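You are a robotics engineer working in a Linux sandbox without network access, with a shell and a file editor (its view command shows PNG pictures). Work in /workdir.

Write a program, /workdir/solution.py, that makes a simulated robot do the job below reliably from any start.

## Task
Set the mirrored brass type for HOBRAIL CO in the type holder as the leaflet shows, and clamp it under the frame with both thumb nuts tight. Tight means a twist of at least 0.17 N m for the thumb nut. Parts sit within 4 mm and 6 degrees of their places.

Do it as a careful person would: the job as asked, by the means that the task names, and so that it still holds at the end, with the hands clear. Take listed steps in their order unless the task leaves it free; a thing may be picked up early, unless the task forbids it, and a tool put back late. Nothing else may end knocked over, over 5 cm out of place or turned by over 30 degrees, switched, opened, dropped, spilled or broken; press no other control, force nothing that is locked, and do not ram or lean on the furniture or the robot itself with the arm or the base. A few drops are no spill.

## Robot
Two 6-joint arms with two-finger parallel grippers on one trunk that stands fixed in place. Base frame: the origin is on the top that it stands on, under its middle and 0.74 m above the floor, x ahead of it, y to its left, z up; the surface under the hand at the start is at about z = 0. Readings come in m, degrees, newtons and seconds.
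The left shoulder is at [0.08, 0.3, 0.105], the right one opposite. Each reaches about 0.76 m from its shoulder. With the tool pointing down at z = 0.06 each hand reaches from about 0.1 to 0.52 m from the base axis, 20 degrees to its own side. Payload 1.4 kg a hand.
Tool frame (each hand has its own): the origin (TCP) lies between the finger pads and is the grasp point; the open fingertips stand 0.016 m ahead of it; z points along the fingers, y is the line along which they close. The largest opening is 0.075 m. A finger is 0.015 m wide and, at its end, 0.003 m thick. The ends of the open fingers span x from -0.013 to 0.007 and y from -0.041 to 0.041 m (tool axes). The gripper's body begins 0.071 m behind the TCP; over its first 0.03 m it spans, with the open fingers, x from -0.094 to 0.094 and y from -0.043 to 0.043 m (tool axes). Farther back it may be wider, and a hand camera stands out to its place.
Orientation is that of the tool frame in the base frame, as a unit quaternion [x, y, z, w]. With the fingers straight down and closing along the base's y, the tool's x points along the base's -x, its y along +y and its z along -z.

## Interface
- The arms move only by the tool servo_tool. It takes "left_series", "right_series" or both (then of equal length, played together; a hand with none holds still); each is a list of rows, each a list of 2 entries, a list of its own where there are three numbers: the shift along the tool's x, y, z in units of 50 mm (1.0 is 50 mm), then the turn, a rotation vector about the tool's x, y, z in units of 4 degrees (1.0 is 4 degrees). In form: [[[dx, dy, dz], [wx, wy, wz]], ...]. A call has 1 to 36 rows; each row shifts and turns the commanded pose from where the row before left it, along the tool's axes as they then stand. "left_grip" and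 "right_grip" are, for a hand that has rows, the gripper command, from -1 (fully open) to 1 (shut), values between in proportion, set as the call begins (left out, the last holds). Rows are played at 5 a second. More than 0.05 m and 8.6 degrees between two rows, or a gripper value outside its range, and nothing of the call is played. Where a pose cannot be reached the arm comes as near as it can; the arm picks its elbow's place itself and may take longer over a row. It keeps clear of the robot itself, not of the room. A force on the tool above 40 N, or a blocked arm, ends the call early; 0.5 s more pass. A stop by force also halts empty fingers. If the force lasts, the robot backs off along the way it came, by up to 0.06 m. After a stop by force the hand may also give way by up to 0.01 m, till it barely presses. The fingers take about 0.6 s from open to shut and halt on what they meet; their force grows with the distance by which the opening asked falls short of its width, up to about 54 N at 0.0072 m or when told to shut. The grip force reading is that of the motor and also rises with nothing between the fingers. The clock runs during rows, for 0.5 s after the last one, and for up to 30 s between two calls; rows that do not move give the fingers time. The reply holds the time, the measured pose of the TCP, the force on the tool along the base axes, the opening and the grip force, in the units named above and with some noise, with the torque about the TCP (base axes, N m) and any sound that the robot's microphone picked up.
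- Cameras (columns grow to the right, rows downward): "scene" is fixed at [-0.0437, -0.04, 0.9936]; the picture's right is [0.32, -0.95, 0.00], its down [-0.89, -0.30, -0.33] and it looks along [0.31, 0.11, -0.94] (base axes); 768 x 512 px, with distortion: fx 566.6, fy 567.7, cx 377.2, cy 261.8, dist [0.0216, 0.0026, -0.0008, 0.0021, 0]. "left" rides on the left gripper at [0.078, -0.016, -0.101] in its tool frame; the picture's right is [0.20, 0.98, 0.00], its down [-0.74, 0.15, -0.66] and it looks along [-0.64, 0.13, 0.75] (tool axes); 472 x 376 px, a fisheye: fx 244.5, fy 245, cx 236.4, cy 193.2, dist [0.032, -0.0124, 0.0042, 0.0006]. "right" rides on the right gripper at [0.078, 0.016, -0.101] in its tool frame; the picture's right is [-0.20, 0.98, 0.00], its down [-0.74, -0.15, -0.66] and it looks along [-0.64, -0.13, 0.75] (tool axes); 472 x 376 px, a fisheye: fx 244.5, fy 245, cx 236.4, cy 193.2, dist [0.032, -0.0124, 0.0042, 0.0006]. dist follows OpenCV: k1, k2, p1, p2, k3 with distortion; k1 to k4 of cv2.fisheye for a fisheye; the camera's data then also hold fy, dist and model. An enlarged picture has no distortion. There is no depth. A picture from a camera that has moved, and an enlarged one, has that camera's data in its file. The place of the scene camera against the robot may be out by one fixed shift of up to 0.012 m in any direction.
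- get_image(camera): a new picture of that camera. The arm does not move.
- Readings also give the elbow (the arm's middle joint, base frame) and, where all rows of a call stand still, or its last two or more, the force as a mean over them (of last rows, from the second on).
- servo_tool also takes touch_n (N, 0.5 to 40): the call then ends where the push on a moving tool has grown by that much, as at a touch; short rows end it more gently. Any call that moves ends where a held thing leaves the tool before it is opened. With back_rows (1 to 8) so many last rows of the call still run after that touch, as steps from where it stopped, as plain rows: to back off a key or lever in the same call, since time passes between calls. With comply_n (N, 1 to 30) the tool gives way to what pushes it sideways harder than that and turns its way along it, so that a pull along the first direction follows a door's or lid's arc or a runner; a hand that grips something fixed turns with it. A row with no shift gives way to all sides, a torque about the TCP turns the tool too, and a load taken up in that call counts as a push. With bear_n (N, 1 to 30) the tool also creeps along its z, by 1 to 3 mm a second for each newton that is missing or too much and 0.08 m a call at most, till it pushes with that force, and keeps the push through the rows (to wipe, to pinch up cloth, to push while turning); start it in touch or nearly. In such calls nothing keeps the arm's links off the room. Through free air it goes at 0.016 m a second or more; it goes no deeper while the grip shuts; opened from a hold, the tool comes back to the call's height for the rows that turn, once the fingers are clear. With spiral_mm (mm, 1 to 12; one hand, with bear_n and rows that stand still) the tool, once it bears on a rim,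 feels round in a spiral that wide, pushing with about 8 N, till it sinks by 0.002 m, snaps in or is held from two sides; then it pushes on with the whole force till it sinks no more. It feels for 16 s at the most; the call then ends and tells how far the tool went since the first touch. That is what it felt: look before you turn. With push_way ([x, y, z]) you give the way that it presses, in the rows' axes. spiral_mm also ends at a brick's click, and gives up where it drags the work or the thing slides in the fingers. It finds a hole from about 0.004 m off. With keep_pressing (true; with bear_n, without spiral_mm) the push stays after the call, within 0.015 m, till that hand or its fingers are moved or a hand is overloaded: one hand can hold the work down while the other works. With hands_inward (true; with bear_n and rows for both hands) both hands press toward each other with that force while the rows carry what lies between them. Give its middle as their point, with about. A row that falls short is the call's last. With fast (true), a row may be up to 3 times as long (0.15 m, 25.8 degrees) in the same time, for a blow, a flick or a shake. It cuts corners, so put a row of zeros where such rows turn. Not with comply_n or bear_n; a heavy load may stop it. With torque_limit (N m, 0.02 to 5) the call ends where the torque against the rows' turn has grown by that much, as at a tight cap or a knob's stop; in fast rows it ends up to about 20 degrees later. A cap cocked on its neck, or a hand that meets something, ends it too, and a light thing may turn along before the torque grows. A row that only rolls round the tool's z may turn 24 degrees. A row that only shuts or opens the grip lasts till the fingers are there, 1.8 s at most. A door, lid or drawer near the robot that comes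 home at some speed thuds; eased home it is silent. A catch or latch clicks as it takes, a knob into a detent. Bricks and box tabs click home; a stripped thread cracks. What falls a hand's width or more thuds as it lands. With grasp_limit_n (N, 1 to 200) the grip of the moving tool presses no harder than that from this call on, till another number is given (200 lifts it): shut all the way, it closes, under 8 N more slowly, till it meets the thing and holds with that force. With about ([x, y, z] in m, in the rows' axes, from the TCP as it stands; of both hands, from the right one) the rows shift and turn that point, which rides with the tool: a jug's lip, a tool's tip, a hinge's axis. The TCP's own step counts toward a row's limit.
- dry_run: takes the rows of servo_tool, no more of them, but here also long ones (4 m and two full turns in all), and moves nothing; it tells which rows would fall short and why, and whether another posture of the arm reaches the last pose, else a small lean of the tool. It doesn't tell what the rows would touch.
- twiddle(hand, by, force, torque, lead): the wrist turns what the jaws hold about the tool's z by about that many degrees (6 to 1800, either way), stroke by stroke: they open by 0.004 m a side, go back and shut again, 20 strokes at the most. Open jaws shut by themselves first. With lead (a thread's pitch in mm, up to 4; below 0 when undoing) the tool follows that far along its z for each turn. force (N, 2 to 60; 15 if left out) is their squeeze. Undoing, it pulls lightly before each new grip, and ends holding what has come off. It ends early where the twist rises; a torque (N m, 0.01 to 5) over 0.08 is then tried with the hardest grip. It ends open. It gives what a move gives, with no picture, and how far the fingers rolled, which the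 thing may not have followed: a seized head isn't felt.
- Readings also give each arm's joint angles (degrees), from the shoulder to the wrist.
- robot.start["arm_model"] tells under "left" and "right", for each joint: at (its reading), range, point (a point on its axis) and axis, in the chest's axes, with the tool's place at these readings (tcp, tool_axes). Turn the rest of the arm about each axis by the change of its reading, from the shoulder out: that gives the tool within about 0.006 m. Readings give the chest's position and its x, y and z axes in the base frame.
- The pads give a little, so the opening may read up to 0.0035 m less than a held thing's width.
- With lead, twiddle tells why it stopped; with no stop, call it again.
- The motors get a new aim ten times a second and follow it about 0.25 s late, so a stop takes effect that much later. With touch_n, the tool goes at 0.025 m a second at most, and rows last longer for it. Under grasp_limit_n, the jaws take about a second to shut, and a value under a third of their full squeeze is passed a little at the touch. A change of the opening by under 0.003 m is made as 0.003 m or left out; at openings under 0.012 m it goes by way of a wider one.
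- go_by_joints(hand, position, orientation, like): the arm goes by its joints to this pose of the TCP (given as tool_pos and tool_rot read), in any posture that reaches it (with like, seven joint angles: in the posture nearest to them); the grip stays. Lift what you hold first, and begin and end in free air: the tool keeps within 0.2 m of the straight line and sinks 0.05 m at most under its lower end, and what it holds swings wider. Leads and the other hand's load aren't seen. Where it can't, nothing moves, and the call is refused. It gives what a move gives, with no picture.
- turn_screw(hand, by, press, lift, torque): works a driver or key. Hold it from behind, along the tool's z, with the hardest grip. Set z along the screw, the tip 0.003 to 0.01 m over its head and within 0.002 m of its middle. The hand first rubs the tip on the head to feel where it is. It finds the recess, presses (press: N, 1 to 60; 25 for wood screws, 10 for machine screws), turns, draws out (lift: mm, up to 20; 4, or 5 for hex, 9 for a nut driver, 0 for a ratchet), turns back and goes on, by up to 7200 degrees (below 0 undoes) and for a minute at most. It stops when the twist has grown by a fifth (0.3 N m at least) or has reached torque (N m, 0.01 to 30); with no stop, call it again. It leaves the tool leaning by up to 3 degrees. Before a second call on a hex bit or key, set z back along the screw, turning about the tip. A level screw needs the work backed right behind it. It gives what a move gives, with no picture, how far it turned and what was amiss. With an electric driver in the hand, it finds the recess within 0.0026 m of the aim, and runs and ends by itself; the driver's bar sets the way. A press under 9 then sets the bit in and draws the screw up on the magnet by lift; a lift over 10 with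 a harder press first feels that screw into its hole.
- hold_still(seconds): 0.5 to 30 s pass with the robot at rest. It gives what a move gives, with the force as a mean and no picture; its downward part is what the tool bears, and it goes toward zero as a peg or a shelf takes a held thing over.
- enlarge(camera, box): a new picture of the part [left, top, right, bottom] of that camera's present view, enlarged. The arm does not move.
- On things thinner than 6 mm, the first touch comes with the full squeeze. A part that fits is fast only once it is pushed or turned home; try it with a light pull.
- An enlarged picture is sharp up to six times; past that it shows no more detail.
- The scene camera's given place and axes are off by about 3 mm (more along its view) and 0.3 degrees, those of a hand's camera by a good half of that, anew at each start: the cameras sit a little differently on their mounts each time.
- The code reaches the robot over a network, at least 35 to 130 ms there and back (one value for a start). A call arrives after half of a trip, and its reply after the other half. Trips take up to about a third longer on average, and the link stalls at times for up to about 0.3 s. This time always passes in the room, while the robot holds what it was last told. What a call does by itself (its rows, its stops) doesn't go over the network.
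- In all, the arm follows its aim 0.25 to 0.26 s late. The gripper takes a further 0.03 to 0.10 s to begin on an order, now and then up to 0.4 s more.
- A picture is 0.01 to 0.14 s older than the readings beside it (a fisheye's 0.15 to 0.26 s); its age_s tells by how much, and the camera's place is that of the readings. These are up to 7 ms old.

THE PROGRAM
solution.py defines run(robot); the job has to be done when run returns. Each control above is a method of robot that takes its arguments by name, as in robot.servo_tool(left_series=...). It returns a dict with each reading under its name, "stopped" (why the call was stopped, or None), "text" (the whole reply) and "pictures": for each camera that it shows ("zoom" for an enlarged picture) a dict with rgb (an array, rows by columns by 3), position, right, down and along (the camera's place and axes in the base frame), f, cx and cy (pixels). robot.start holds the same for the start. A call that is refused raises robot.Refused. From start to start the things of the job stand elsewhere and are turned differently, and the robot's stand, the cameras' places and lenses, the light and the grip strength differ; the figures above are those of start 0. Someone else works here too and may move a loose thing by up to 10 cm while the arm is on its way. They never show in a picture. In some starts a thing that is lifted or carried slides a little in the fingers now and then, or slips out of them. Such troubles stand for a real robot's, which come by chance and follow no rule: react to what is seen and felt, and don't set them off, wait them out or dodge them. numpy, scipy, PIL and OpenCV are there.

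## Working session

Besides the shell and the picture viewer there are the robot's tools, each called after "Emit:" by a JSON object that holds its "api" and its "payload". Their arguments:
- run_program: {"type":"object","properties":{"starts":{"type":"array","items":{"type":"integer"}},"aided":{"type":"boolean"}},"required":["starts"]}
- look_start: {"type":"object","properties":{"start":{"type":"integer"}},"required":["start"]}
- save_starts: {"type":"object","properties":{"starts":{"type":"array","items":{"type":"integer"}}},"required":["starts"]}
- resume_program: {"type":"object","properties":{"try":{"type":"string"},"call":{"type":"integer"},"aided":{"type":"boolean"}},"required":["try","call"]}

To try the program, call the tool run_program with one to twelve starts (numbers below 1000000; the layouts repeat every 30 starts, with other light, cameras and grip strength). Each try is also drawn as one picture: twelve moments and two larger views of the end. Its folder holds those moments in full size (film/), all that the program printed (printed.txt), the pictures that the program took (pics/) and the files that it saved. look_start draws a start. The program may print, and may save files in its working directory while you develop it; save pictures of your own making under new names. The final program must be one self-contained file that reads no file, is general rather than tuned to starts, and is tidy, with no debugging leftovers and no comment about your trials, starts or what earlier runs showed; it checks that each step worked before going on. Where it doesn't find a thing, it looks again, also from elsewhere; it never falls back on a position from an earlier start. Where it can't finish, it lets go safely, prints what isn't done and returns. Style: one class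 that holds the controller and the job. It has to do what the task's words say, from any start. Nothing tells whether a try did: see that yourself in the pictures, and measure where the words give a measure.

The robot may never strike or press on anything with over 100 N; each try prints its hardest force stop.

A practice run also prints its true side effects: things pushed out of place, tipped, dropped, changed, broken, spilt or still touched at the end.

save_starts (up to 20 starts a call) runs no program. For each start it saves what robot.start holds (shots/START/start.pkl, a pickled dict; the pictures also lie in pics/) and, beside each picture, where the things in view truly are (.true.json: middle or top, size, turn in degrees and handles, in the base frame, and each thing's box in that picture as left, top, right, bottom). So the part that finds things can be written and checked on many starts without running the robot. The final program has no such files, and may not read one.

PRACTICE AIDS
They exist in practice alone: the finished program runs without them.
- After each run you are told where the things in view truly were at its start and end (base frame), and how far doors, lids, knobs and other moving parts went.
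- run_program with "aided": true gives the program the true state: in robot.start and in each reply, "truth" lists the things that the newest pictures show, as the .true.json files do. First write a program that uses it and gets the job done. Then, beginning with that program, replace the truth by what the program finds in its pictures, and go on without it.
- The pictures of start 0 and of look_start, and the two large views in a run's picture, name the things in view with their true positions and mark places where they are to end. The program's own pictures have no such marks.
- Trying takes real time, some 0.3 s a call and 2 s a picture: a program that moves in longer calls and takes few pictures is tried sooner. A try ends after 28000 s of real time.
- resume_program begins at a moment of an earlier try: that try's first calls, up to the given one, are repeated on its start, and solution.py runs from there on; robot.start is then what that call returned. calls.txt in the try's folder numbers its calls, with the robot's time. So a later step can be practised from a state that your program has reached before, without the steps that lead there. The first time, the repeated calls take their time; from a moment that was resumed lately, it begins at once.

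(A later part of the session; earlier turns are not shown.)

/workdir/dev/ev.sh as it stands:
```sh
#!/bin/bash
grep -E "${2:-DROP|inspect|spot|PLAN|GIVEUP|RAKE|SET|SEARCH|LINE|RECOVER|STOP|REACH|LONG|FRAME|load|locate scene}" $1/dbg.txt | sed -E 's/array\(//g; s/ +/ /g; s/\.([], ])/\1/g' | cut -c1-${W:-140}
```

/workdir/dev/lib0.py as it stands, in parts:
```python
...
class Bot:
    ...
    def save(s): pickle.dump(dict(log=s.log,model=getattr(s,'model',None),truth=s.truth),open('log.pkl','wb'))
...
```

```bash
cd /workdir; W=170 dev/ev.sh runs/064_start76 "SNAP|PLAN|SET|LINE|GIVEUP|RECOVER|DRAW|FRAME|NUT|STOP|REACH|LONG|SEARCH|REGAIN|SLID" | head -50; head -30 runs/064_start76/dbg.txt | cut -c1-200 | sed 's/  */ /g'
```

```text
[612 t=948] SNAP 063_start76/snap612.pkl
[612 t=948] PLAN nut [424 58 12] ('left', 1, [ 0, 0, -1]), ([238, 2, 12]), [0, 0, 1]))) 7.5s
[626 t=972] STOP servo_tool stopped in row 6 (left hand): the held thing left the tool; the commanded pose is now the measured one
[627 t=972] GIVEUP left nut w 18.2
[631 t=981] SEARCH ['nut']
[659 t=1010] SEARCHED True 19s [('nut', (410, 55, 0)), ('nut', (425, 186, 1))]
[659 t=1010] PLAN nut [410 55 24] ('right', 1, [ 0.79, -0 , -0.61]), ([238, -58, 12]), [0, 0, 1]))) 9.1s
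[681 t=1053] STOP servo_tool stopped in row 5 (right hand): the held thing left the tool; the commanded pose is now the measured one
[684 t=1056] SEARCH ['nut']
[802 t=1320] SEARCHED True 163s [('nut', (357, 10, 0)), ('nut', (425, 186, 1))]
[802 t=1320] PLAN nut [357 10 22] ('left', 1, [ 0 , 0.79, -0.61]), ([238, -58, 12]), [0, 0, 1]))) 9.6s
[807 t=1350] GIVEUP left nut w 39.6
[809 t=1354] SEARCH ['nut']
[854 t=1428] SEARCHED True 43s [('nut', (402, 5, 0)), ('nut', (425, 186, 1))]
[854 t=1428] PLAN nut [402 5 24] ('left', 1, [ 0 , 0.79, -0.61]), ([238, -58, 12]), [0, 0, 1]))) 9.5s
[860 t=1447] STOP servo_tool stopped in row 7 (left hand): the force on the tool passed its limit at 40 N (the readings are from after the stop); the commanded pose is no
[863 t=1449] GIVEUP left nut w 39.6
[865 t=1451] REACH far as the arm can: row 2 (row 2: joint 4 at its end (1 is at the shoulder); short by 0.009 m and 0.0 degrees)
[865 t=1451] SEARCH ['nut']
[866 t=1452] REACH far as the arm can: row 1 (row 1: joint 4 at its end (1 is at the shoulder); short by 0.012 m and 1.0 degrees)
[867 t=1453] REACH far as the arm can: row 2 (row 2: joint 4 at its end (1 is at the shoulder); short by 0.028 m and 3.0 degrees)
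[962 t=1675] REACH as far as the arm can: row 18 (row 18: the arm would meet the robot's body; short by 0.006 m and 1.0 degrees)
[963 t=1676] REACH ed as far as the arm can: row 1 (row 1: the arm would meet the robot's body; short by 0.002 m and 3.0 degrees)
[964 t=1677] REACH ed as far as the arm can: row 1 (row 1: the arm would meet the robot's body; short by 0.004 m and 7.0 degrees)
[1008 t=1768] SEARCHED True 185s [('nut', (320, 185, 0)), ('nut', (425, 186, 1))]
[1008 t=1768] PLAN nut [320 185 27] ('left', 1, [0.97, 0 , 0.26]), ([234, 9, 24]), [-1, 0, 0]))) 31.6s
[1011 t=1805] GIVEUP left nut w 39.6
[1013 t=1808] SEARCH ['nut']
[1057 t=1879] SEARCHED True 41s [('nut', (360, 180, 0)), ('nut', (425, 186, 1))]
[1057 t=1879] PLAN nut [360 180 22] ('left', 1, [ 0.69, 0.4 , -0.61]), ([ 313, -237, 12]), [0, 0, 1]))) 10.0s
[1073 t=1908] STOP servo_tool stopped in row 1 (left hand): the force on the tool passed its limit at 40 N (the readings are from after the stop); the commanded pose is n
[1074 t=1909] GIVEUP left nut w 0.0
[1076 t=1912] SEARCH ['nut']
[1120 t=1986] SEARCHED True 45s [('nut', (315, 174, 0)), ('nut', (425, 186, 1))]
[1120 t=1986] PLAN nut [315 174 21] ('left', 1, [ 0.69, 0.4 , -0.61]), ([ 313, -237, 12]), [0, 0, 1]))) 10.2s
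[1141 t=2018] STOP servo_tool stopped in row 1 (left hand): the force on the tool passed its limit at 40 N (the readings are from after the stop); the commanded pose is n
[1142 t=2018] GIVEUP left nut w 33.9
[1144 t=2022] SEARCH ['nut']
[1188 t=2092] SEARCHED True 42s [('nut', (357, 165, 0)), ('nut', (425, 186, 1))]
[1188 t=2092] PLAN nut [357 165 24] ('left', 1, [ 0.69, 0.4 , -0.61]), ([ 313, -237, 12]), [0, 0, 1]))) 10.1s
[1198 t=2119] STOP servo_tool stopped in row 3 (left hand): the force on the tool passed its limit at 46 N (the readings are from after the stop); the commanded pose is n
[1204 t=2124] STOP servo_tool stopped in row 1 (left hand): the force on the tool passed its limit at 40 N (the readings are from after the stop); the commanded pose is n
[1205 t=2125] GIVEUP left nut w 11.8
[1207 t=2128] SEARCH ['nut']
[1290 t=2317] REACH as far as the arm can: row 18 (row 18: the arm would meet the robot's body; short by 0.006 m and 1.0 degrees)
[1291 t=2318] REACH ed as far as the arm can: row 1 (row 1: the arm would meet the robot's body; short by 0.003 m and 4.0 degrees)
[1292 t=2319] REACH ed as far as the arm can: row 1 (row 1: the arm would meet the robot's body; short by 0.005 m and 7.0 degrees)
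[1326 t=2386] SEARCHED True 153s [('nut', (393, 20, 0)), ('nut', (425, 186, 1))]
[1326 t=2386] PLAN nut [393 20 24] ('left', 1, [1, 0, 0]), ([301, 401, 24]), [-1, 0, 0]))) 31.9s
[1349 t=2458] PLAN nut [290 418 24] ('left', 1, [ 0.69, 0.4 , -0.61]), ([ 313, -237, 12]), [0, 0, 1]))) 10.4s
[612 t=948] SNAP 063_start76/snap612.pkl
[612 t=948] PLAN nut [424. 58. 12.] ('left', 1, array([ 0., 0., -1.]), (array([238., 2., 12.]), array([0., 0., 1.]))) 7.5s
[615 t=962] 266 locate left nut sc 0.89 sh 1.00 st 0.6 [ 0.6 0.7 -0.2 0.2 0.1 1.5] err [7.36 6.19] yaw 56.7 tz 0.02 tilt 0
[617 t=963] 267 locate left nut sc 0.88 sh 1.00 st 1.0 [ 0.5 1.8 -0.8 0.3 0.1 0.2] err [7.83 7.91] yaw 56.9 tz 0.02 tilt 0
[619 t=965] 268 locate left nut sc 0.83 sh 1.00 st 0.9 [-0.2 0.2 -0.7 0.3 0.1 0.5] err [7.59 7.97] yaw 57.4 tz 0.02 tilt 0
[621 t=966] 269 locate left nut sc 0.84 sh 1.00 st 1.0 [-0.6 -0.6 -0.7 0.4 -0. 0.4] err [7.03 7.36] yaw 57.8 tz 0.02 tilt 0
[623 t=967] 270 locate left nut sc 0.81 sh 1.00 st 0.9 [ 0. 0.2 -0.7 0.3 0. 0.3] err [7.07 7.57] yaw 58.1 tz 0.02 tilt 0
[626 t=972] STOP servo_tool stopped in row 6 (left hand): the held thing left the tool; the commanded pose is now the measured one
[627 t=972] 271 fit left nut sc 0.06 sh 0.59 st 1.0 [-0.2 -0.9 0.8 1.4 -0. -0. ] err [28.9 7.62] yaw -76.9 tz 0.024 tilt 90
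[627 t=972] 272 fit x12 left nut sc 0.12 sh 0.77 st 2.6 [ -1. 0.6 2.2 -17.4 -1.2 0.1] err [28.16 9.09] yaw -76.8 tz 0.024 tilt 90
[627 t=972] load False w 18.2 F 0.1 in tool [-0.63 -0. 23.6 ] [ 0. -0.07 -0. ]
[627 t=972] GIVEUP left nut w 18.2
[628 t=978] load False w 0.0 F 43.0 in tool [-0.63 -0. 23.6 ] [ 0. -0.07 -0. ]
[631 t=981] SEARCH ['nut']
[631 t=981] inspect [299. 407. 12.] False
[655 t=997] spot 57 scene [('nut', [404, 56], 1, 0.93)] upright
[655 t=997] inspect [404. 56. 21.] False
[659 t=1010] spot 70 left [('nut', [410, 55], 0, 1.09)] flat
[659 t=1010] SEARCHED True 19s [('nut', (410, 55, 0)), ('nut', (425, 186, 1))]
[659 t=1010] PLAN nut [410. 55. 24.] ('right', 1, array([ 0.79, -0. , -0.61]), (array([238., -58., 12.]), array([0., 0., 1.]))) 9.1s
[664 t=1038] 273 locate right nut sc 0.80 sh 1.00 st 2.9 [ 3.3 -4.3 3.9 0. -0. 0.2] err [18.27 0.76] yaw -73.5 tz 0.024 tilt 90
[666 t=1040] 274 locate right nut sc 0.80 sh 1.00 st 2.6 [-1.3 0.5 3.8 0. 0. 0.6] err [16.81 1.24] yaw 55.4 tz 0.024 tilt 90
[668 t=1042] 275 locate right nut sc 0.78 sh 1.00 st 2.0 [-0. 0.8 2.9 0.1 0.1 -0.8] err [16.8 1.89] yaw 63.8 tz 0.024 tilt 90
[670 t=1043] 276 locate right nut sc 0.80 sh 1.00 st 1.8 [-0.8 -0. 2.4 0.1 0.1 0.7] err [15.96 1.73] yaw 71.1 tz 0.024 tilt 90
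[672 t=1044] 277 locate right nut sc 0.86 sh 1.00 st 1.6 [-0.1 0.5 2.1 0.1 0.2 -0.2] err [15.84 2.21] yaw 80.3 tz 0.024 tilt 90
[674 t=1045] 278 locate right nut sc 0.84 sh 1.00 st 1.5 [-0.4 0.1 2. 0.1 0.2 -0. ] err [15.41 2.23] yaw 80.9 tz 0.024 tilt 90
[676 t=1046] 279 locate right nut sc 0.77 sh 1.00 st 1.6 [-0.1 0.2 2.1 0. 0.2 0.4] err [15.28 2.39] yaw 84.7 tz 0.024 tilt 90
[680 t=1051] 280 fit right nut sc 0.84 sh 0.81 st 1.6 [-0.8 1.2 -0.2 -0.3 -1.6 -0.2] err [14.81 2.16] yaw 73.1 tz 0.065 tilt 90
[680 t=1051] 281 fit x3 right nut sc 0.88 sh 0.86 st 2.9 [ 3.4 -0.3 -6.7 2.7 17.4 -0. ] err [18.99 0.72] yaw -88.6 tz 0.065 tilt 90
[680 t=1051] load True w 22.4 F 27.0 in tool [-5.18 0.31 26.72] 
```

```bash
cd /workdir && cat src/e_plan.py
```

```text
    # ---- Planning ----

    def efforts(self, hand, targets, openings, obstacles):
        """How awkward each tool pose is among the obstacles; infinite where it can't be taken."""
        slacks = np.minimum(self.solve(hand, targets)[1], self.solve(hand, pose([0, 0, 42]) @ targets)[1] + 3)
        result = np.full(len(targets), np.inf)
        for i in np.flatnonzero(slacks >= 5):
            points = carry(targets[i], hand_points(openings[i]))
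            low = points[points[:, 2] < max(60, points[:, 2].min() + 1)]
            ground = low[:, 2] - BOARD_TOP * (self.off_board(low) < 3)
            doubt = 0.05 * np.maximum(0, np.linalg.norm(low - targets[i, :3, 3], axis=1) - 30)
            room = min(clearance(points, self.walls).min() - 5, (np.minimum(clearance(low, obstacles), ground + 1) - doubt).min())
            if room >= 2:
                lean = np.degrees(np.arccos(min(1, -targets[i, 2, 2])))
                misses = sum(np.linalg.norm(difference(targets[i], miss)) < 14 for miss in self.arms[hand].misses)
                result[i] = (lean / 25) ** 2 + 6 / slacks[i] + 2 / room + misses ** 3
        return result

    @staticmethod
    def eased(part, where, grasp):
        """Where to let go of a part that is to lie at a pose: a hand that would lean far lets it fall the last degrees."""
        tool = where @ grasp
        lean = np.degrees(np.arctan2(tool[2, 0], -tool[2, 2]))
        tilted = nudged(where, np.r_[0, 0, 0, -tool[:3, 1] * np.sign(lean) * np.clip(abs(lean) - 30, 0, 15)])
        before, after = carry(where, part.shape.corners), carry(tilted, part.shape.corners)
        return pose([*(before - after).mean(0)[:2], before[:, 2].min() - after[:, 2].min()]) @ tilted

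    def holds(self, part, where, purpose="take"):
        """The effort of each (hand, grasp number) that can take a part at a pose, lay it there or set it in the holder."""
        targets = where @ np.array([grasp.pose for grasp in part.shape.grasps])
        numbers = np.flatnonzero((targets[:, 2, 2] < -0.58) & (abs(targets[:, 2, 1]) < 0.16))
        grasps = {number: part.shape.grasps[number] for number in numbers if part.shape.grasps[number].final or purpose != "set"}
        if not grasps:
            return {}
        targets = np.array([(self.eased(part, where, grasp.pose) if purpose == "lay" else where) @ grasp.pose
                            for grasp in grasps.values()])
        openings = [grasp.width + 14 for grasp in grasps.values()]
        obstacles = [planes for planes in self.obstacles(part) if purpose != "set" and clearance(where[None, :3, 3], [planes])[0] < 170]
        return {(hand, number): effort for hand in HANDS
                for number, effort in zip(grasps, self.efforts(hand, targets, openings, obstacles)) if effort < np.inf}

    def reaches(self, points):
        """The distances of points from the two arms' bases."""
        return np.array([np.linalg.norm(points[:, :2] - arm.points[0, :2], axis=1) for arm in self.arms.values()])

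    def free_spots(self, part, shunned=None):
        """A few clear places on the board, well away from a shunned point: near each arm and between the two."""
        grid = carry(self.board, list(itertools.product(range(-390, 391, 15), range(-100, 136, 15), [0])))
        room, reach = clearance(grid + [0, 0, 9], self.obstacles(part) + [solid(rest) for rest in self.rests]), self.reaches(grid)
        crowding = 8 * np.maximum(0, 55 - room) + 1e4 * (room < 30)
        if shunned is not None:
            crowding += 1e4 * (np.linalg.norm(grid - shunned, axis=1) < 190)
        spots = []
        for strain in (abs(reach - 270).max(0), abs(reach - 270).max(0), abs(reach[0] - 260), abs(reach[1] - 260)):
            spots.append(grid[np.argmin(strain + crowding)])
            crowding = crowding + 1e4 * (np.linalg.norm(grid - spots[-1], axis=1) < 60)
        return spots

    def plan(self, part, seat):
        """The first move on the easiest way to a seat: its hand, its grasp and where to put the part down, if at all."""
        goals = self.holds(part, self.holder.pose @ seat, "set")
        twins = [part.pose @ pose(turn=[0, 0, yaw]) for yaw in range(0, 360, part.shape.period or 30)]
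        starts = [(where, self.holds(part, where)) for where in twins]

        def link(first, second):
            return min(((first[key] + second[key], key) for key in first if key in second), default=(np.inf, None))

        def best_of(stops):
            moves = [(cost + effort, key, where, stop) for stop, efforts, cost in stops for where, here in starts
                     for effort, key in [link(here, efforts)]]
            return min(moves, key=lambda move: move[0])

        best = best_of([(None, goals, 0)])
        for rests in (part.shape.rests[:1], part.shape.rests) if part.shape.small else ():
            if best[0] < (3.5 if len(rests) == 1 else np.inf):
                break
            stops = [pose(spot, [0, 0, yaw]) @ rest for spot in self.free_spots(part) for rest in rests for yaw in range(0, 360, 30)]
            takes, lays = ([self.holds(part, stop, purpose) for stop in stops] for purpose in ("take", "lay"))
            remaining = dict(goals)
            for _ in range(4):
                costs = [2 + link(efforts, remaining)[0] for efforts in takes]
                for efforts, cost in zip(lays, costs):
                    remaining.update({key: effort + cost for key, effort in efforts.items() if effort + cost < remaining.get(key, np.inf)})
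            best = min(best, best_of(list(zip(stops, lays, costs))), key=lambda move: move[0])
        cost, key, where, stop = best
        if cost > 30:
            return None
        part.pose = where
        return Record(hand=key[0], grasp=part.shape.grasps[key[1]], stop=stop)

    # ---- Picking and carrying ----

    def around(self, hand, part, where, margin):
        """The points that a picture of a part should hold; of a long one, the stretch from the camera to past the fingers."""
        if part.shape.small:
            return carry(where, box_corners(part.shape.corners.min(0) - margin, part.shape.corners.max(0) + margin))
        tool = self.tool(hand)
        eye, tip = carry(tool, [self.arms[hand].mount[:3, 3], TIP])
        ahead = rotation([0, 0, heading(-tool[:3, 0])])
        ends = np.array([eye - ahead[:, 0] * 15, tip + ahead[:, 0] * (margin + 35)])
        ends[:, 2] = where[2, 3] + part.shape.plane
        return np.vstack([ends + ahead[:, 1] * side for side in (-36, 36)])

    def look_at(self, hand, part, place, turn):
        """The pose of a lying part as this hand's camera sees it now; None if it is not where it was."""
        view = self.shoot(hand, self.around(hand, part, part.pose, 20))
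        found = view and self.locate(view, part, part.pose, place, turn)
        if not found or found.share < 0.25 or found.strain > 7 or self.judge(found) < (0.56 if part.shape.small else 0.45):
            return None
        seen = self.absorb(found)
        part.pose = self.settled(part, seen)
        return seen

    def settled(self, part, seen):
        """The pose in which a part seen so must lie on the floor under it."""
        if part.askew:
            corners = carry(seen, part.shape.corners)
            return pose([0, 0, max(0, min(self.floors(corners.mean(0))) - corners[:, 2].min())]) @ seen
        rest = max(part.shape.rests, key=lambda rest: rest[2, :3] @ seen[2, :3])
        if part.shape.period == 0:
            seen = seen @ pose(turn=[0, 0, (heading(seen[2]) - heading(rest[2])) * (abs(rest[2, 2]) < 0.5)])
        middle = carry(seen, part.shape.corners).mean(0)
        floor = min(self.floors(middle), key=lambda floor: abs(floor + rest[2, 3] - seen[2, 3]))
        flat = pose([0, 0, floor + part.raised], [0, 0, heading((seen @ inverse(rest))[:3, 0])]) @ rest
        flat[:2, 3] += (middle - carry(flat, part.shape.corners).mean(0))[:2]
        return flat

    def close_on(self, hand, part, grasp):
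        """Shuts the fingers round a part, aiming by the hand's camera on the way down; returns the grasp as last seen."""
        self.make_way(hand)
        self.grip(hand, grasp.width + 14)
        self.travel(hand, pose([0, 0, 45]) @ part.pose @ grasp.pose)
        for height, place, turn in ((18, 4, 4), (1, 2, 2)):
            for _ in range(3):
                seen = self.look_at(hand, part, place, turn)
                if seen is None:
                    return None
                target = pose([0, 0, height]) @ seen @ grasp.pose
                if height > 1 or np.linalg.norm(difference(target, self.tool(hand))[:2]) < 2.5:
                    break
                self.move(hand, pose([0, 0, 17]) @ target)
            self.move(hand, target, step=8)
        for attempt in range(5):
            seen = self.look_at(hand, part, 2, 2)
            if seen is None or attempt == 4 or (abs(difference(seen @ grasp.pose, self.tool(hand))[:3]) < [1.3, 1.3, 1]).all():
                break
            self.move(hand, seen @ grasp.pose)
        actual = inverse(part.pose if seen is None else seen) @ self.tool(hand)
        self.grip(hand, 0, grasp_limit_n=30 if part.shape.small else 200)
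        self.play(hand, [STILL] * 2)
        return actual

    def pick(self, hand, part, grasp, lift=45):
        """Takes a part and lifts it; tells whether it is held."""
        arm, actual = self.arms[hand], self.close_on(hand, part, grasp)
        if actual is not None and self.opening(hand) < 6:
            self.phantoms.append(carry(part.pose, part.shape.corners).mean(0))
        if actual is None or abs(self.opening(hand) + 0.6 - grasp.width) > 2:
            return False
        arm.load, arm.grasp, part.raised, part.askew = part, self.squared(actual, grasp), 0.0, False
        self.shift(hand, [0, 0, lift], step=10)
        return self.check_load(hand)

    @staticmethod
    def squared(actual, grasp):
        """The grasp once the closing pads have centred the part and turned it flat against them."""
        error = difference(inverse(actual), inverse(grasp.pose))
        return inverse(nudged(inverse(grasp.pose), error * [1, 0, 1, 0, 1, 0]))

    def check_load(self, hand, view=None):
        """Measures how the held part sits in the fingers, in a given picture only if it has slid; tells whether it is there."""
        arm, tool = self.arms[hand], self.tool(hand)
        part, guess, given = arm.load, tool @ inverse(arm.grasp), view is not None
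        if self.opening(hand) < 6:
            return False
        view = view or self.shoot(hand, self.around(hand, part, guess, 12))
        occluders = view.blockers + self.obstacles(part)

        def freedom(slide, tilt):
            return spread_along(tool, [slide, 0.8, slide, 0.5, tilt, 0.5])

        near = self.fit(view, part.shape, guess, freedom(0.6, 1) if given else freedom(1.5, 3), occluders)
        if given and (near is None or near.score > 0.72):
            return True
        starts = [pose([0, 0, -drop]) @ guess for drop in (0, 4, 8, 12)]
        far = self.best_fit(view, part.shape, guess, freedom(4, 8), occluders, starts[:4 if near is None or near.score < 0.8 else 1])
        if far and far.score > max(0.5, near.score + (0.12 if given else 0.02) if near else 0):
            arm.grasp = inverse(far.pose) @ tool
        elif near and near.score > 0.5 and not given:
            arm.grasp = inverse(near.pose) @ tool
        elif not given:
            return False
        return True

    def release(self, hand, width):
        """Opens the fingers a little and lifts them clear."""
        self.grip(hand, width + 9)
        self.arms[hand].load = None
        self.shift(hand, [0, 0, 40], step=10)

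    def put_down(self, hand, where):
        """Sets the held part down at a free place and looks how it then lies."""
        arm = self.arms[hand]
        part, width = arm.load, self.opening(hand)
        self.travel(hand, pose([0, 0, 40]) @ self.eased(part, where, arm.grasp) @ arm.grasp)
        if self.check_load(hand) or self.opening(hand) > 6:
            target = self.eased(part, where, arm.grasp) @ arm.grasp
            self.move(hand, pose([0, 0, 7]) @ target, step=10)
            self.move(hand, pose([0, 0, -3]) @ target, step=3)
        part.pose = self.settled(part, self.tool(hand) @ inverse(arm.grasp))
        self.release(hand, width)
        if part.shape.small:
            self.lose(part)
            self.take_stock(hand, part.trace, 25)
        elif self.look_at(hand, part, 3, 2) is None:
            self.find_long(part)

    def give_up(self, hand, part, shunned=None):
        """Frees the hand of a part, and forgets where the part is unless it is seen put down."""
        arm = self.arms[hand]
        if arm.load is not part or self.opening(hand) < 6:
            self.lose(part, self.tool(hand)[:3, 3])
            self.release(hand, part.shape.width + 5)
            return
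        held = self.tool(hand) @ inverse(arm.grasp)
        ways = [resting(part.shape.corners, turn_of(where)) for where in (self.settled(part, held), held)]
        if part is self.frame:
            places = [self.frame_home @ pose(turn=[0, 0, yaw - heading(held[:3, 0])]) for yaw in (0, 180)]
            part.raised = self.frame_home[2, 3] - BOARD_TOP
        else:
            places = [pose(spot, [0, 0, yaw]) for spot in self.free_spots(part, shunned) for yaw in range(0, 360, 30)]
        stops = [place @ way for way in ways for place in places]
        targets = np.array([self.eased(part, stop, arm.grasp) @ arm.grasp for stop in stops])
        efforts = self.efforts(hand, targets, [round(self.opening(hand)) + 14] * len(stops), self.obstacles(part))
        self.put_down(hand, stops[int(np.argmin(efforts + np.repeat([0, 9], len(places))))])

    # ---- Cramped parts ----

    def rough_grasp(self, part):
        """The easiest hand and grasp that get the fingers round a part, or a bar of the frame, square to its faces or not."""
        bars = [box_corners((-8, side * WINDOW_SIZE[1] / 2, 0), (8, side * FRAME_SIZE[1] / 2, FRAME_SIZE[2])) for side in (-1, 1)]
        handles, depth = ([part.shape.corners], 9) if part.shape.small else (bars, 13)
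        grasps, faults = [], []
        for handle, lean, yaw, roll, short in itertools.product(handles, (0, 14, 26, 35, 43), range(0, 360, 15), range(0, 360, 15), (0, 5)):
            slant = pointing_down([0, 0, 0], heading(part.pose[:3, 0]) + yaw, lean) @ pose(turn=[0, 0, roll])
            if abs(slant[2, 1]) < 0.4 and (lean or not yaw) and (part.shape.small or abs(slant[:3, 1] @ part.pose[:3, 0]) < 0.08):
                corners = carry(part.pose, handle)
                floor, top, width = corners[:, 2].min(), corners[:, 2].max(), round(np.ptp(corners @ slant[:3, 1]))
                drop = abs(slant[2, 1]) * (width / 2 + 10) + abs(slant[2, 0]) * 6
                tip = np.r_[corners.mean(0)[:2] - short * slant[:2, 2], max(floor + 2 + drop, top - depth)]
                if tip[2] < top - 4:
                    grasps.append(Record(pose=inverse(part.pose) @ pose(tip) @ slant @ pose(-TIP), width=width))
                    faults.append(8 * abs(slant[2, 1]) + short / 4 + width / 8)
        targets, openings = part.pose @ np.array([grasp.pose for grasp in grasps]), [grasp.width + 14 for grasp in grasps]
        costs = np.array([self.efforts(hand, targets, openings, self.obstacles(part)) + faults for hand in HANDS])
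        arm, number = np.unravel_index(costs.argmin(), costs.shape)
        return (HANDS[arm], grasps[number]) if costs.min() < 100 else None

    def draw_out(self, part):
        """Takes a part out of a cramped place and sets it down at a free one; tells whether a hand could try."""
        choice = self.rough_grasp(part)
        if choice is None:
            return False
        hand, grasp = choice
        arm = self.arms[hand]
        arm.misses.append(part.pose @ grasp.pose)
        actual = self.close_on(hand, part, grasp)
        if actual is not None and self.opening(hand) > 8:
            arm.load, arm.grasp, part.raised, part.askew = part, actual, 0.0, False
            self.shift(hand, [0, 0, 45], step=10)
        self.give_up(hand, part)
        return True

    def tracks(self, part):
        """Straight ways for a fingertip that pushes a part toward more room, best first."""
        corners, obstacles = carry(part.pose, part.shape.corners), self.obstacles(part) + self.walls
        middle, tracks = np.r_[corners.mean(0)[:2], corners[:, 2].min() + 6], []
        for bearing, length in itertools.product(range(0, 360, 15), (40, 70, 100)):
            steps = np.r_[-25, np.linspace(0, length, length // 15 + 1), length + 16]
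            track = middle + np.outer(steps, rotation([0, 0, bearing])[:, 0])
            edge = self.off_board(track[1:]) * (1 if middle[2] < BOARD_TOP else -1)
            room = np.minimum(clearance(track[1:] + [0, 0, 3], obstacles), edge)
            crowding = max(0, 180 - self.reaches(track[-1:]).min()) + 2 * max(0, 35 - room[-1])
            if room.min() > min(17, room[0] - 1.5):
                tracks.append((crowding + 0.2 * length + 10 * self.random.random(), track[:-1]))
        return [track for _, track in sorted(tracks, key=lambda entry: entry[0])]

    def sweep_for(self, part):
        """A hand and the tool poses through which it can push a part toward more room; None if there are none."""
        slants = np.array([pointing_down([0, 0, 0], yaw, lean) @ pose(turn=[0, 0, roll]) @ pose(-TIP) for lean in (0, 20, 36, 45, 54)
                           for yaw in range(0, 360 if lean else 1, 15) for roll in range(0, 360, 15)])
        for track, hand in itertools.product(self.tracks(part), self.nearer_first(part.pose[:3, 3])):
            # The tool swings along with the arm, so that it keeps its lean toward the arm's base.
            frames = np.array([pose(point, [0, 0, heading(point - self.arms[hand].points[0])]) for point in track])
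            options, costs = slants, np.zeros(len(slants))
            for number, frame in enumerate(frames):
                if len(options):
                    among = self.obstacles(part) if number else self.obstacles()
                    costs = np.maximum(costs, self.efforts(hand, frame @ options, [6] * len(options), among))
                    options, costs = options[costs < 12], costs[costs < 12]
            if len(options):
                return hand, frames @ options[np.argmin(costs)]
        return None

    def rake(self, part):
        """Pushes a part that no grasp can take some way with the fingertips; tells whether a hand could try."""
        sweep = self.sweep_for(part)
        if sweep is None:
            return False
        (hand, way), before = sweep, part.pose
        self.arms[hand].misses.append(way[0])
        self.make_way(hand)
        self.grip(hand, 40)
        self.travel(hand, pose([0, 0, 42]) @ way[0])
        seen = self.look_at(hand, part, 4, 4)
        way = way if seen is None else pose((seen - before)[:3, 3]) @ way
        self.grip(hand, 6)
        self.move(hand, pose([0, 0, 20]) @ way[0], step=6)
        self.move(hand, *way, step=4)
        self.shift(hand, [0, 0, 42], step=10)
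        self.lose(part, carry(way[-1], TIP))
        return True

    def make_room(self, part):
        """Takes the loose parts around a cramped one to free places; tells whether there were any."""
        moved = False
        for other in self.loose():
            if other is not part and other.pose is not None and np.linalg.norm((other.pose - part.pose)[:2, 3]) < 150:
                takes = self.holds(other, other.pose)
                if takes:
                    hand, number = min(takes, key=takes.get)
                    self.pick(hand, other, other.shape.grasps[number])
                    self.give_up(hand, other, part.pose[:3, 3])
                    moved = True
        return moved

    # ---- Fetching ----

    def fetch(self, part, seat):
        """Gets a part into a hand that can take it to its seat, by way of free places if need be; returns that hand."""
        for _ in range(25):
            if part.pose is None and not (self.search(part) if part.shape.small else self.find_long(part)):
                return None
            move = self.plan(part, seat)
            if move is None:
                if not (self.make_room(part) or self.draw_out(part) or part.shape.small and self.rake(part)):
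                    self.lose(part)
                    self.phantoms.append(part.trace)
                continue
            target, askew = part.pose @ move.grasp.pose, part.askew
            if not self.pick(move.hand, part, move.grasp):
                self.arms[move.hand].misses.append(target)
                self.give_up(move.hand, part)
            elif askew and part is self.frame:
                # Only from its rests does the frame come level into the fingers.
                self.give_up(move.hand, part)
            elif move.stop is None:
                return move.hand
            else:
                self.put_down(move.hand, move.stop)
        return None
```

```bash
cd /workdir && sed -n '30,400p' runs/064_start76/dbg.txt | grep -v "inspect\|spot .* scene" | sed 's/  */ /g; s/array//g' | cut -c1-165 | head -100
```

```text
[680 t=1051] load True w 22.4 F 27.0 in tool [-5.18 0.31 26.72] 
[681 t=1053] STOP servo_tool stopped in row 5 (right hand): the held thing left the tool; the commanded pose is now the measured one
[681 t=1053] load False w 0.0 F 0.0 in tool [-5.18 0.31 26.72] 
[684 t=1056] SEARCH ['nut']
[802 t=1320] spot 194 right [('nut', [357, 10], 0, 1.23)] askew
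[802 t=1320] SEARCHED True 163s [('nut', (357, 10, 0)), ('nut', (425, 186, 1))]
[802 t=1320] PLAN nut [357. 10. 22.] ('left', 1, ([ 0. , 0.79, -0.61]), (([238., -58., 12.]), ([0., 0., 1.]))) 9.6s
[807 t=1350] 282 locate left nut sc 0.29 sh 1.00 st 1.7 [-1.2 -3.9 -6.4 -2.9 -2.4 0.4] err [-31.16 -2.13] yaw -38.2 tz 0.024 tilt 90
[807 t=1350] GIVEUP left nut w 39.6
[809 t=1354] SEARCH ['nut']
[854 t=1428] spot 244 left [('nut', [402, 5], 0, 1.12)] flat
[854 t=1428] SEARCHED True 43s [('nut', (402, 5, 0)), ('nut', (425, 186, 1))]
[854 t=1428] PLAN nut [402. 5. 24.] ('left', 1, ([ 0. , 0.79, -0.61]), (([238., -58., 12.]), ([0., 0., 1.]))) 9.5s
[857 t=1443] 283 locate left nut sc 0.72 sh 1.00 st 1.9 [-0.6 0.2 3.1 0. -0. 1.7] err [14.66 -3.09] yaw 2.7 tz 0.024 tilt 90
[859 t=1445] 284 locate left nut sc 0.50 sh 1.00 st 1.6 [-0.1 0.2 2.3 0.1 0.1 0. ] err [8.04 4.49] yaw 2.8 tz 0.024 tilt 90
[860 t=1447] STOP servo_tool stopped in row 7 (left hand): the force on the tool passed its limit at 40 N (the readings are from after the stop); the commanded pose 
[861 t=1447] 285 locate left nut sc 0.50 sh 1.00 st 1.3 [ 2.6 -1.8 0.8 -0. -0.1 0. ] err [10.43 2.84] yaw 2.8 tz 0.024 tilt 90
[863 t=1449] 286 locate left nut sc 0.46 sh 1.00 st 2.1 [-1.7 -2. -2.7 0.1 -0. 0. ] err [8.66 0.94] yaw 2.9 tz 0.024 tilt 90
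[863 t=1449] GIVEUP left nut w 39.6
[865 t=1451] REACH far as the arm can: row 2 (row 2: joint 4 at its end (1 is at the shoulder); short by 0.009 m and 0.0 degrees)
[865 t=1451] SEARCH ['nut']
[866 t=1452] REACH far as the arm can: row 1 (row 1: joint 4 at its end (1 is at the shoulder); short by 0.012 m and 1.0 degrees)
[867 t=1453] REACH far as the arm can: row 2 (row 2: joint 4 at its end (1 is at the shoulder); short by 0.028 m and 3.0 degrees)
[962 t=1675] REACH as far as the arm can: row 18 (row 18: the arm would meet the robot's body; short by 0.006 m and 1.0 degrees)
[963 t=1676] REACH ed as far as the arm can: row 1 (row 1: the arm would meet the robot's body; short by 0.002 m and 3.0 degrees)
[964 t=1677] REACH ed as far as the arm can: row 1 (row 1: the arm would meet the robot's body; short by 0.004 m and 7.0 degrees)
[1008 t=1768] spot 383 left [('nut', [320, 185], 0, 1.25)] askew
[1008 t=1768] SEARCHED True 185s [('nut', (320, 185, 0)), ('nut', (425, 186, 1))]
[1008 t=1768] PLAN nut [320. 185. 27.] ('left', 1, ([0.97, 0. , 0.26]), (([234., 9., 24.]), ([-1., 0., 0.]))) 31.6s
[1011 t=1805] 287 locate left nut sc 0.36 sh 1.00 st 2.6 [-2.3 -3.9 -9.9 -7.3 -1.1 1.8] err [-100.02 1.82] yaw 16.6 tz 0.02 tilt 0
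[1011 t=1805] GIVEUP left nut w 39.6
[1013 t=1808] SEARCH ['nut']
[1057 t=1879] spot 434 left [('nut', [360, 180], 0, 1.22)] askew
[1057 t=1879] SEARCHED True 41s [('nut', (360, 180, 0)), ('nut', (425, 186, 1))]
[1057 t=1879] PLAN nut [360. 180. 22.] ('left', 1, ([ 0.69, 0.4 , -0.61]), (([ 313., -237., 12.]), ([0., 0., 1.]))) 10.0s
[1060 t=1896] 288 locate left nut sc 0.76 sh 1.00 st 4.3 [ -6.9 4. -18.2 6.2 1.9 -0.6] err [-65.28 5.47] yaw -57.0 tz 0.02 tilt 0
[1062 t=1899] 289 locate left nut sc 0.71 sh 1.00 st 3.6 [ 0.4 1.5 -16.2 4.8 -0.7 0.1] err [-64.84 6.95] yaw -62.9 tz 0.02 tilt 0
[1064 t=1901] 290 locate left nut sc 0.70 sh 1.00 st 1.1 [-0.5 1.7 -3.7 2.5 -1.4 -0.4] err [-65.35 8.61] yaw -66.7 tz 0.02 tilt 0
[1066 t=1902] 291 locate left nut sc 0.63 sh 1.00 st 0.9 [ 0.1 -0.1 -3.9 1.1 -1.1 -0.2] err [-65.27 8.48] yaw -68.4 tz 0.02 tilt 0
[1068 t=1903] 292 locate left nut sc 0.76 sh 1.00 st 3.0 [ -4.5 1.4 -12.5 2. -0.7 1.1] err [-69.76 9.92] yaw -70.3 tz 0.02 tilt 0
[1070 t=1904] 293 locate left nut sc 0.74 sh 1.00 st 3.3 [ 5.3 -0.3 -13.3 3.3 0. 0.5] err [-64.35 9.52] yaw -74.6 tz 0.02 tilt 0
[1072 t=1906] 294 locate left nut sc 0.72 sh 1.00 st 2.3 [ 0.5 0.4 -10.6 2. 0.1 -0.1] err [-63.99 10.01] yaw -77.6 tz 0.02 tilt 0
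[1073 t=1908] STOP servo_tool stopped in row 1 (left hand): the force on the tool passed its limit at 40 N (the readings are from after the stop); the commanded pose
[1074 t=1909] GIVEUP left nut w 0.0
[1076 t=1912] SEARCH ['nut']
[1120 t=1986] spot 485 left [('nut', [315, 174], 0, 1.21)] askew
[1120 t=1986] SEARCHED True 45s [('nut', (315, 174, 0)), ('nut', (425, 186, 1))]
[1120 t=1986] PLAN nut [315. 174. 21.] ('left', 1, ([ 0.69, 0.4 , -0.61]), (([ 313., -237., 12.]), ([0., 0., 1.]))) 10.2s
[1123 t=2003] 295 locate left nut sc 0.75 sh 1.00 st 3.1 [ 1.3 13.7 4.2 9. -0.3 -0.6] err [-101.22 9.16] yaw -50.9 tz 0.02 tilt 0
[1125 t=2005] 296 locate left nut sc 0.70 sh 1.00 st 4.1 [ 6.5 -2.7 -16.2 3.6 -0.6 -0.5] err [-94.67 6.37] yaw -56.7 tz 0.02 tilt 0
[1127 t=2007] 297 locate left nut sc 0.72 sh 1.00 st 3.8 [ 6.6 0.4 -15.4 1.4 -0.3 0.1] err [-88.26 6.98] yaw -58.9 tz 0.02 tilt 0
[1129 t=2008] 298 locate left nut sc 0.73 sh 1.00 st 3.9 [ 4.5 0.6 -16.8 2.3 0.3 0.5] err [-83.92 7.66] yaw -62.3 tz 0.02 tilt 0
[1132 t=2011] 299 locate left nut sc 0.76 sh 0.94 st 5.1 [ -8. 1.2 -20.9 2.7 -0.2 0.3] err [-92.02 8.94] yaw -66.5 tz 0.02 tilt 0
[1134 t=2012] 300 locate left nut sc 0.76 sh 0.98 st 2.9 [ -0.1 0. -13.3 2.8 -0.7 -0.3] err [-91.92 8.87] yaw -71.6 tz 0.02 tilt 0
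[1136 t=2014] 301 locate left nut sc 0.75 sh 0.92 st 2.7 [ -1. 0.2 -12.4 2.6 0.4 0.3] err [-92.92 9.09] yaw -75.7 tz 0.02 tilt 0
[1138 t=2015] 302 locate left nut sc 0.71 sh 1.00 st 3.2 [ 3.1 0.2 -14.2 1.5 -0. 0.3] err [-89.84 9.29] yaw -78.0 tz 0.02 tilt 0
[1140 t=2016] 303 locate left nut sc 0.64 sh 1.00 st 3.0 [ 3.4 0.7 -13. 3.1 -0.2 0. ] err [-86.47 10.1 ] yaw -83.0 tz 0.02 tilt 0
[1141 t=2018] STOP servo_tool stopped in row 1 (left hand): the force on the tool passed its limit at 40 N (the readings are from after the stop); the commanded pose
[1142 t=2018] GIVEUP left nut w 33.9
[1144 t=2022] SEARCH ['nut']
[1188 t=2092] spot 536 left [('nut', [319, 165], 0, 1.21), ('nut', [357, 165], 0, 1.3)] askew
[1188 t=2092] SEARCHED True 42s [('nut', (357, 165, 0)), ('nut', (425, 186, 1))]
[1188 t=2092] PLAN nut [357. 165. 24.] ('left', 1, ([ 0.69, 0.4 , -0.61]), (([ 313., -237., 12.]), ([0., 0., 1.]))) 10.1s
[1191 t=2112] 304 locate left nut sc 0.74 sh 1.00 st 4.0 [ -6. -1.5 -17.7 -1.8 -0.3 0.6] err [-67.36 -15.67] yaw -68.0 tz 0.02 tilt 0
[1193 t=2114] 305 locate left nut sc 0.77 sh 1.00 st 4.2 [ -0.2 -1.5 -19.2 -1.8 -1.7 -0.7] err [-67.52 -17.13] yaw -72.1 tz 0.02 tilt 0
[1195 t=2116] 306 locate left nut sc 0.75 sh 1.00 st 2.5 [ 1. 0.5 -11.2 -2.1 -0.6 0.8] err [-66.58 -16.6 ] yaw -75.0 tz 0.02 tilt 0
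[1197 t=2118] 307 locate left nut sc 0.75 sh 1.00 st 3.0 [ -0.4 0.2 -13.7 -0.8 0.4 -0.3] err [-67.09 -16.42] yaw -77.0 tz 0.02 tilt 0
[1198 t=2119] STOP servo_tool stopped in row 3 (left hand): the force on the tool passed its limit at 46 N (the readings are from after the stop); the commanded pose
[1199 t=2119] 308 locate left nut sc 0.62 sh 0.80 st 2.2 [ 7.7 0.3 -2.2 -1.5 -0.3 -0.4] err [-59.45 -16.09] yaw -80.0 tz 0.02 tilt 0
[1201 t=2120] 309 locate left nut sc 0.56 sh 1.00 st 2.6 [-6.8 -1.1 -7.3 -3.1 -1.1 0.3] err [-66.48 -17.2 ] yaw -84.5 tz 0.02 tilt 0
[1203 t=2122] 310 locate left nut sc 0.62 sh 1.00 st 0.8 [ 0. 1.6 2.7 -1.4 0.2 0.3] err [-66.24 -15.56] yaw -86.5 tz 0.02 tilt 0
[1204 t=2124] STOP servo_tool stopped in row 1 (left hand): the force on the tool passed its limit at 40 N (the readings are from after the stop); the commanded pose
[1205 t=2125] GIVEUP left nut w 11.8
[1207 t=2128] SEARCH ['nut']
[1290 t=2317] REACH as far as the arm can: row 18 (row 18: the arm would meet the robot's body; short by 0.006 m and 1.0 degrees)
[1291 t=2318] REACH ed as far as the arm can: row 1 (row 1: the arm would meet the robot's body; short by 0.003 m and 4.0 degrees)
[1292 t=2319] REACH ed as far as the arm can: row 1 (row 1: the arm would meet the robot's body; short by 0.005 m and 7.0 degrees)
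[1326 t=2386] spot 658 right [('nut', [393, 20], 0, 1.06)] flat
[1326 t=2386] SEARCHED True 153s [('nut', (393, 20, 0)), ('nut', (425, 186, 1))]
[1326 t=2386] PLAN nut [393. 20. 24.] ('left', 1, ([1., 0., 0.]), (([301., 401., 24.]), ([-1., 0., 0.]))) 31.9s
[1330 t=2433] 311 locate left nut sc 0.64 sh 1.00 st 1.4 [-1.9 -0.6 1.4 0.3 0.3 1. ] err [ 2.68 11.68] yaw -84.6 tz 0.024 tilt 90
[1332 t=2434] 312 locate left nut sc 0.61 sh 1.00 st 1.3 [-1.1 0.1 0.9 0.3 0.3 -1.1] err [ 1.62 11.81] yaw -89.8 tz 0.024 tilt 90
[1334 t=2436] 313 locate left nut sc 0.64 sh 1.00 st 1.2 [ 0.2 -0.3 0.4 0.3 0.2 -1.6] err [ 1.89 11.47] yaw -89.3 tz 0.024 tilt 90
[1336 t=2437] 314 locate left nut sc 0.69 sh 1.00 st 1.4 [-1.7 -0.4 0.9 0.4 0.3 -0.6] err [ 0.18 11.03] yaw 89.0 tz 0.024 tilt 90
[1338 t=2438] 315 locate left nut sc 0.67 sh 1.00 st 1.0 [ 0.9 0.1 0.8 0.2 0.2 -0.8] err [ 1.15 11.1 ] yaw 88.2 tz 0.024 tilt 90
[1342 t=2443] 316 fit left nut sc 0.70 sh 0.86 st 1.4 [-0.2 -0.5 -0.3 3.1 2.2 0.1] err [ 2.56 10.59] yaw 89.3 tz 0.072 tilt 89
[1342 t=2443] 317 fit x10 left nut sc 0.71 sh 0.89 st 0.9 [-0.1 -0.7 -0.5 3.6 2.6 0.1] err [ 2.63 10.43] yaw 89.4 tz 0.072 tilt 89
[1342 t=2443] load True w 23.0 F 27.8 in tool [10.04 -0.46 12.67] 
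[1344 t=2451] 318 fit left nut sc 0.73 sh 0.84 st 0.4 [-0.3 0.1 0.3 0.7 0.4 0. ] err [ 9.29 -3.21] yaw -89.0 tz 0.065 tilt 87
[1344 t=2451] 319 fit x9 left nut sc 0.73 sh 0.83 st 0.2 [-0.2 0.1 0.4 0.7 0.4 -0. ] err [ 9.34 -3.25] yaw -89.2 tz 0.065 tilt 87
[1344 t=2451] load True w 23.0 F 27.5 in tool [ 9.77 -0.3 12.4 ] 
[1349 t=2458] spot 661 left [('nut', [290, 418], 0, 1.04)] flat
[1349 t=2458] PLAN nut [290. 418. 24.] ('left', 1, ([ 0.69, 0.4 , -0.61]), (([ 313., -237., 12.]), ([0., 0., 1.]))) 10.4s
[1352 t=2477] 320 locate left nut sc 0.72 sh 1.00 st 2.2 [-4.1 3.3 -0.3 0.6 0.5 2.4] err [-3.63 16.71] yaw -1.7 tz 0.024 tilt 90
[1354 t=2479] 321 locate left nut sc 0.76 sh 1.00 st 2.1 [-2.1 0. -2.4 0.3 0.2 0.5] err [-5.62 16.72] yaw -84.5 tz 0.024 tilt 90
[1356 t=2481] 322 locate left nut sc 0.81 sh 1.00 st 1.9 [ 4.4 0.7 -1.3 -0. -0. -0.3] err [-1.02 17.39] yaw -64.4 tz 0.024 tilt 90
[1358 t=2482] 323 locate left nut sc 0.82 sh 1.00 st 1.7 [ 0.5 1. -2.3 -0.1 0. 0.2] err [-0.77 18.4 ] yaw 55.0 tz 0.024 tilt 90
[1361 t=2484] 324 locate left nut sc 0.78 sh 0.98 st 2.1 [-0.9 0.4 -2.6 0.3 0.2 0.4] err [-1.67 18.82] yaw -79.5 tz 0.024 tilt 90
[1362 t=2486] STOP servo_tool stopped in row 3 (left hand): the force on the tool passed its limit at 46 N (the readings are from after the stop); the commanded pose
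[1363 t=2486] 325 locate left nut sc 0.79 sh 1.00 st 1.6 [ 1.1 -1.7 -2.1 -0.1 -0. -0. ] err [-0.51 17.11] yaw 62.4 tz 0.024 tilt 90
```

```bash
cd /workdir && grep -n "def obstacles" -A16 src/c_vision.py; grep -n "self.rests" src/*.py | cut -c1-150; python3 - <<'E'
from PIL import Image
ims=[Image.open(f'runs/064_start76/v{n}.jpg') for n in (271,281,283,285,288,295,304,311)]
ims=[im.resize((int(im.width*230/im.height),230)) for im in ims]
W=Image.new('RGB',(max(sum(i.width for i in ims[:4]),sum(i.width for i in ims[4:])),460))
for r in (0,1):
    x=0
    for im in ims[4*r:4*r+4]: W.paste(im,(x,230*r)); x+=im.width
W.save('/tmp/a.jpg',quality=85)
E
```

```text
70:    def obstacles(self, *but):
71-        """The solids of all parts but the given ones."""
72-        return [planes for part in self.parts if all(part is not other for other in but)
73-                and (where := self.whereabouts(part)) is not None for planes in placed(part.shape.solids, where)]
74-
75-    def assembly(self, part):
76-        """A part's shape, for the holder with all that is set in it, and the parts that make it up."""
77-        members = [other for other in self.parts if other.seat is not None and part is self.holder]
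78-        return joined(part.shape, [(other.shape, other.seat) for other in members]), [part] + members
79-
80-    def whereabouts(self, part):
81-        for hand, arm in self.arms.items():
82-            if arm.load is part:
83-                return self.tool(hand) @ inverse(arm.grasp)
84-        return part.pose if part.seat is None else self.holder.pose @ part.seat
85-
86-    # ---- Model fitting ----
src/b_arm.py:16:        self.board, self.frame_home, self.walls, self.rests, self.phantoms = None, None, [], [], []
src/d_find.py:259:        for corners in view.hulls[:3] + ([] if askew else fixtures + self.rests):
src/e_plan.py:49:        room, reach = clearance(grid + [0, 0, 9], self.obstacles(part) + [solid(rest) for rest in self.rests]), self.reaches(grid)
src/h_run.py:12:        self.rests = [carry(self.frame.pose, box_corners((x - 12, -37, -self.frame.raised), (x + 12, 37, 0.1))) for x in (-80, 80)]
src/h_run.py:20:        holder, obstacles = self.holder, self.obstacles(self.holder) + [solid(rest) for rest in self.rests]
```

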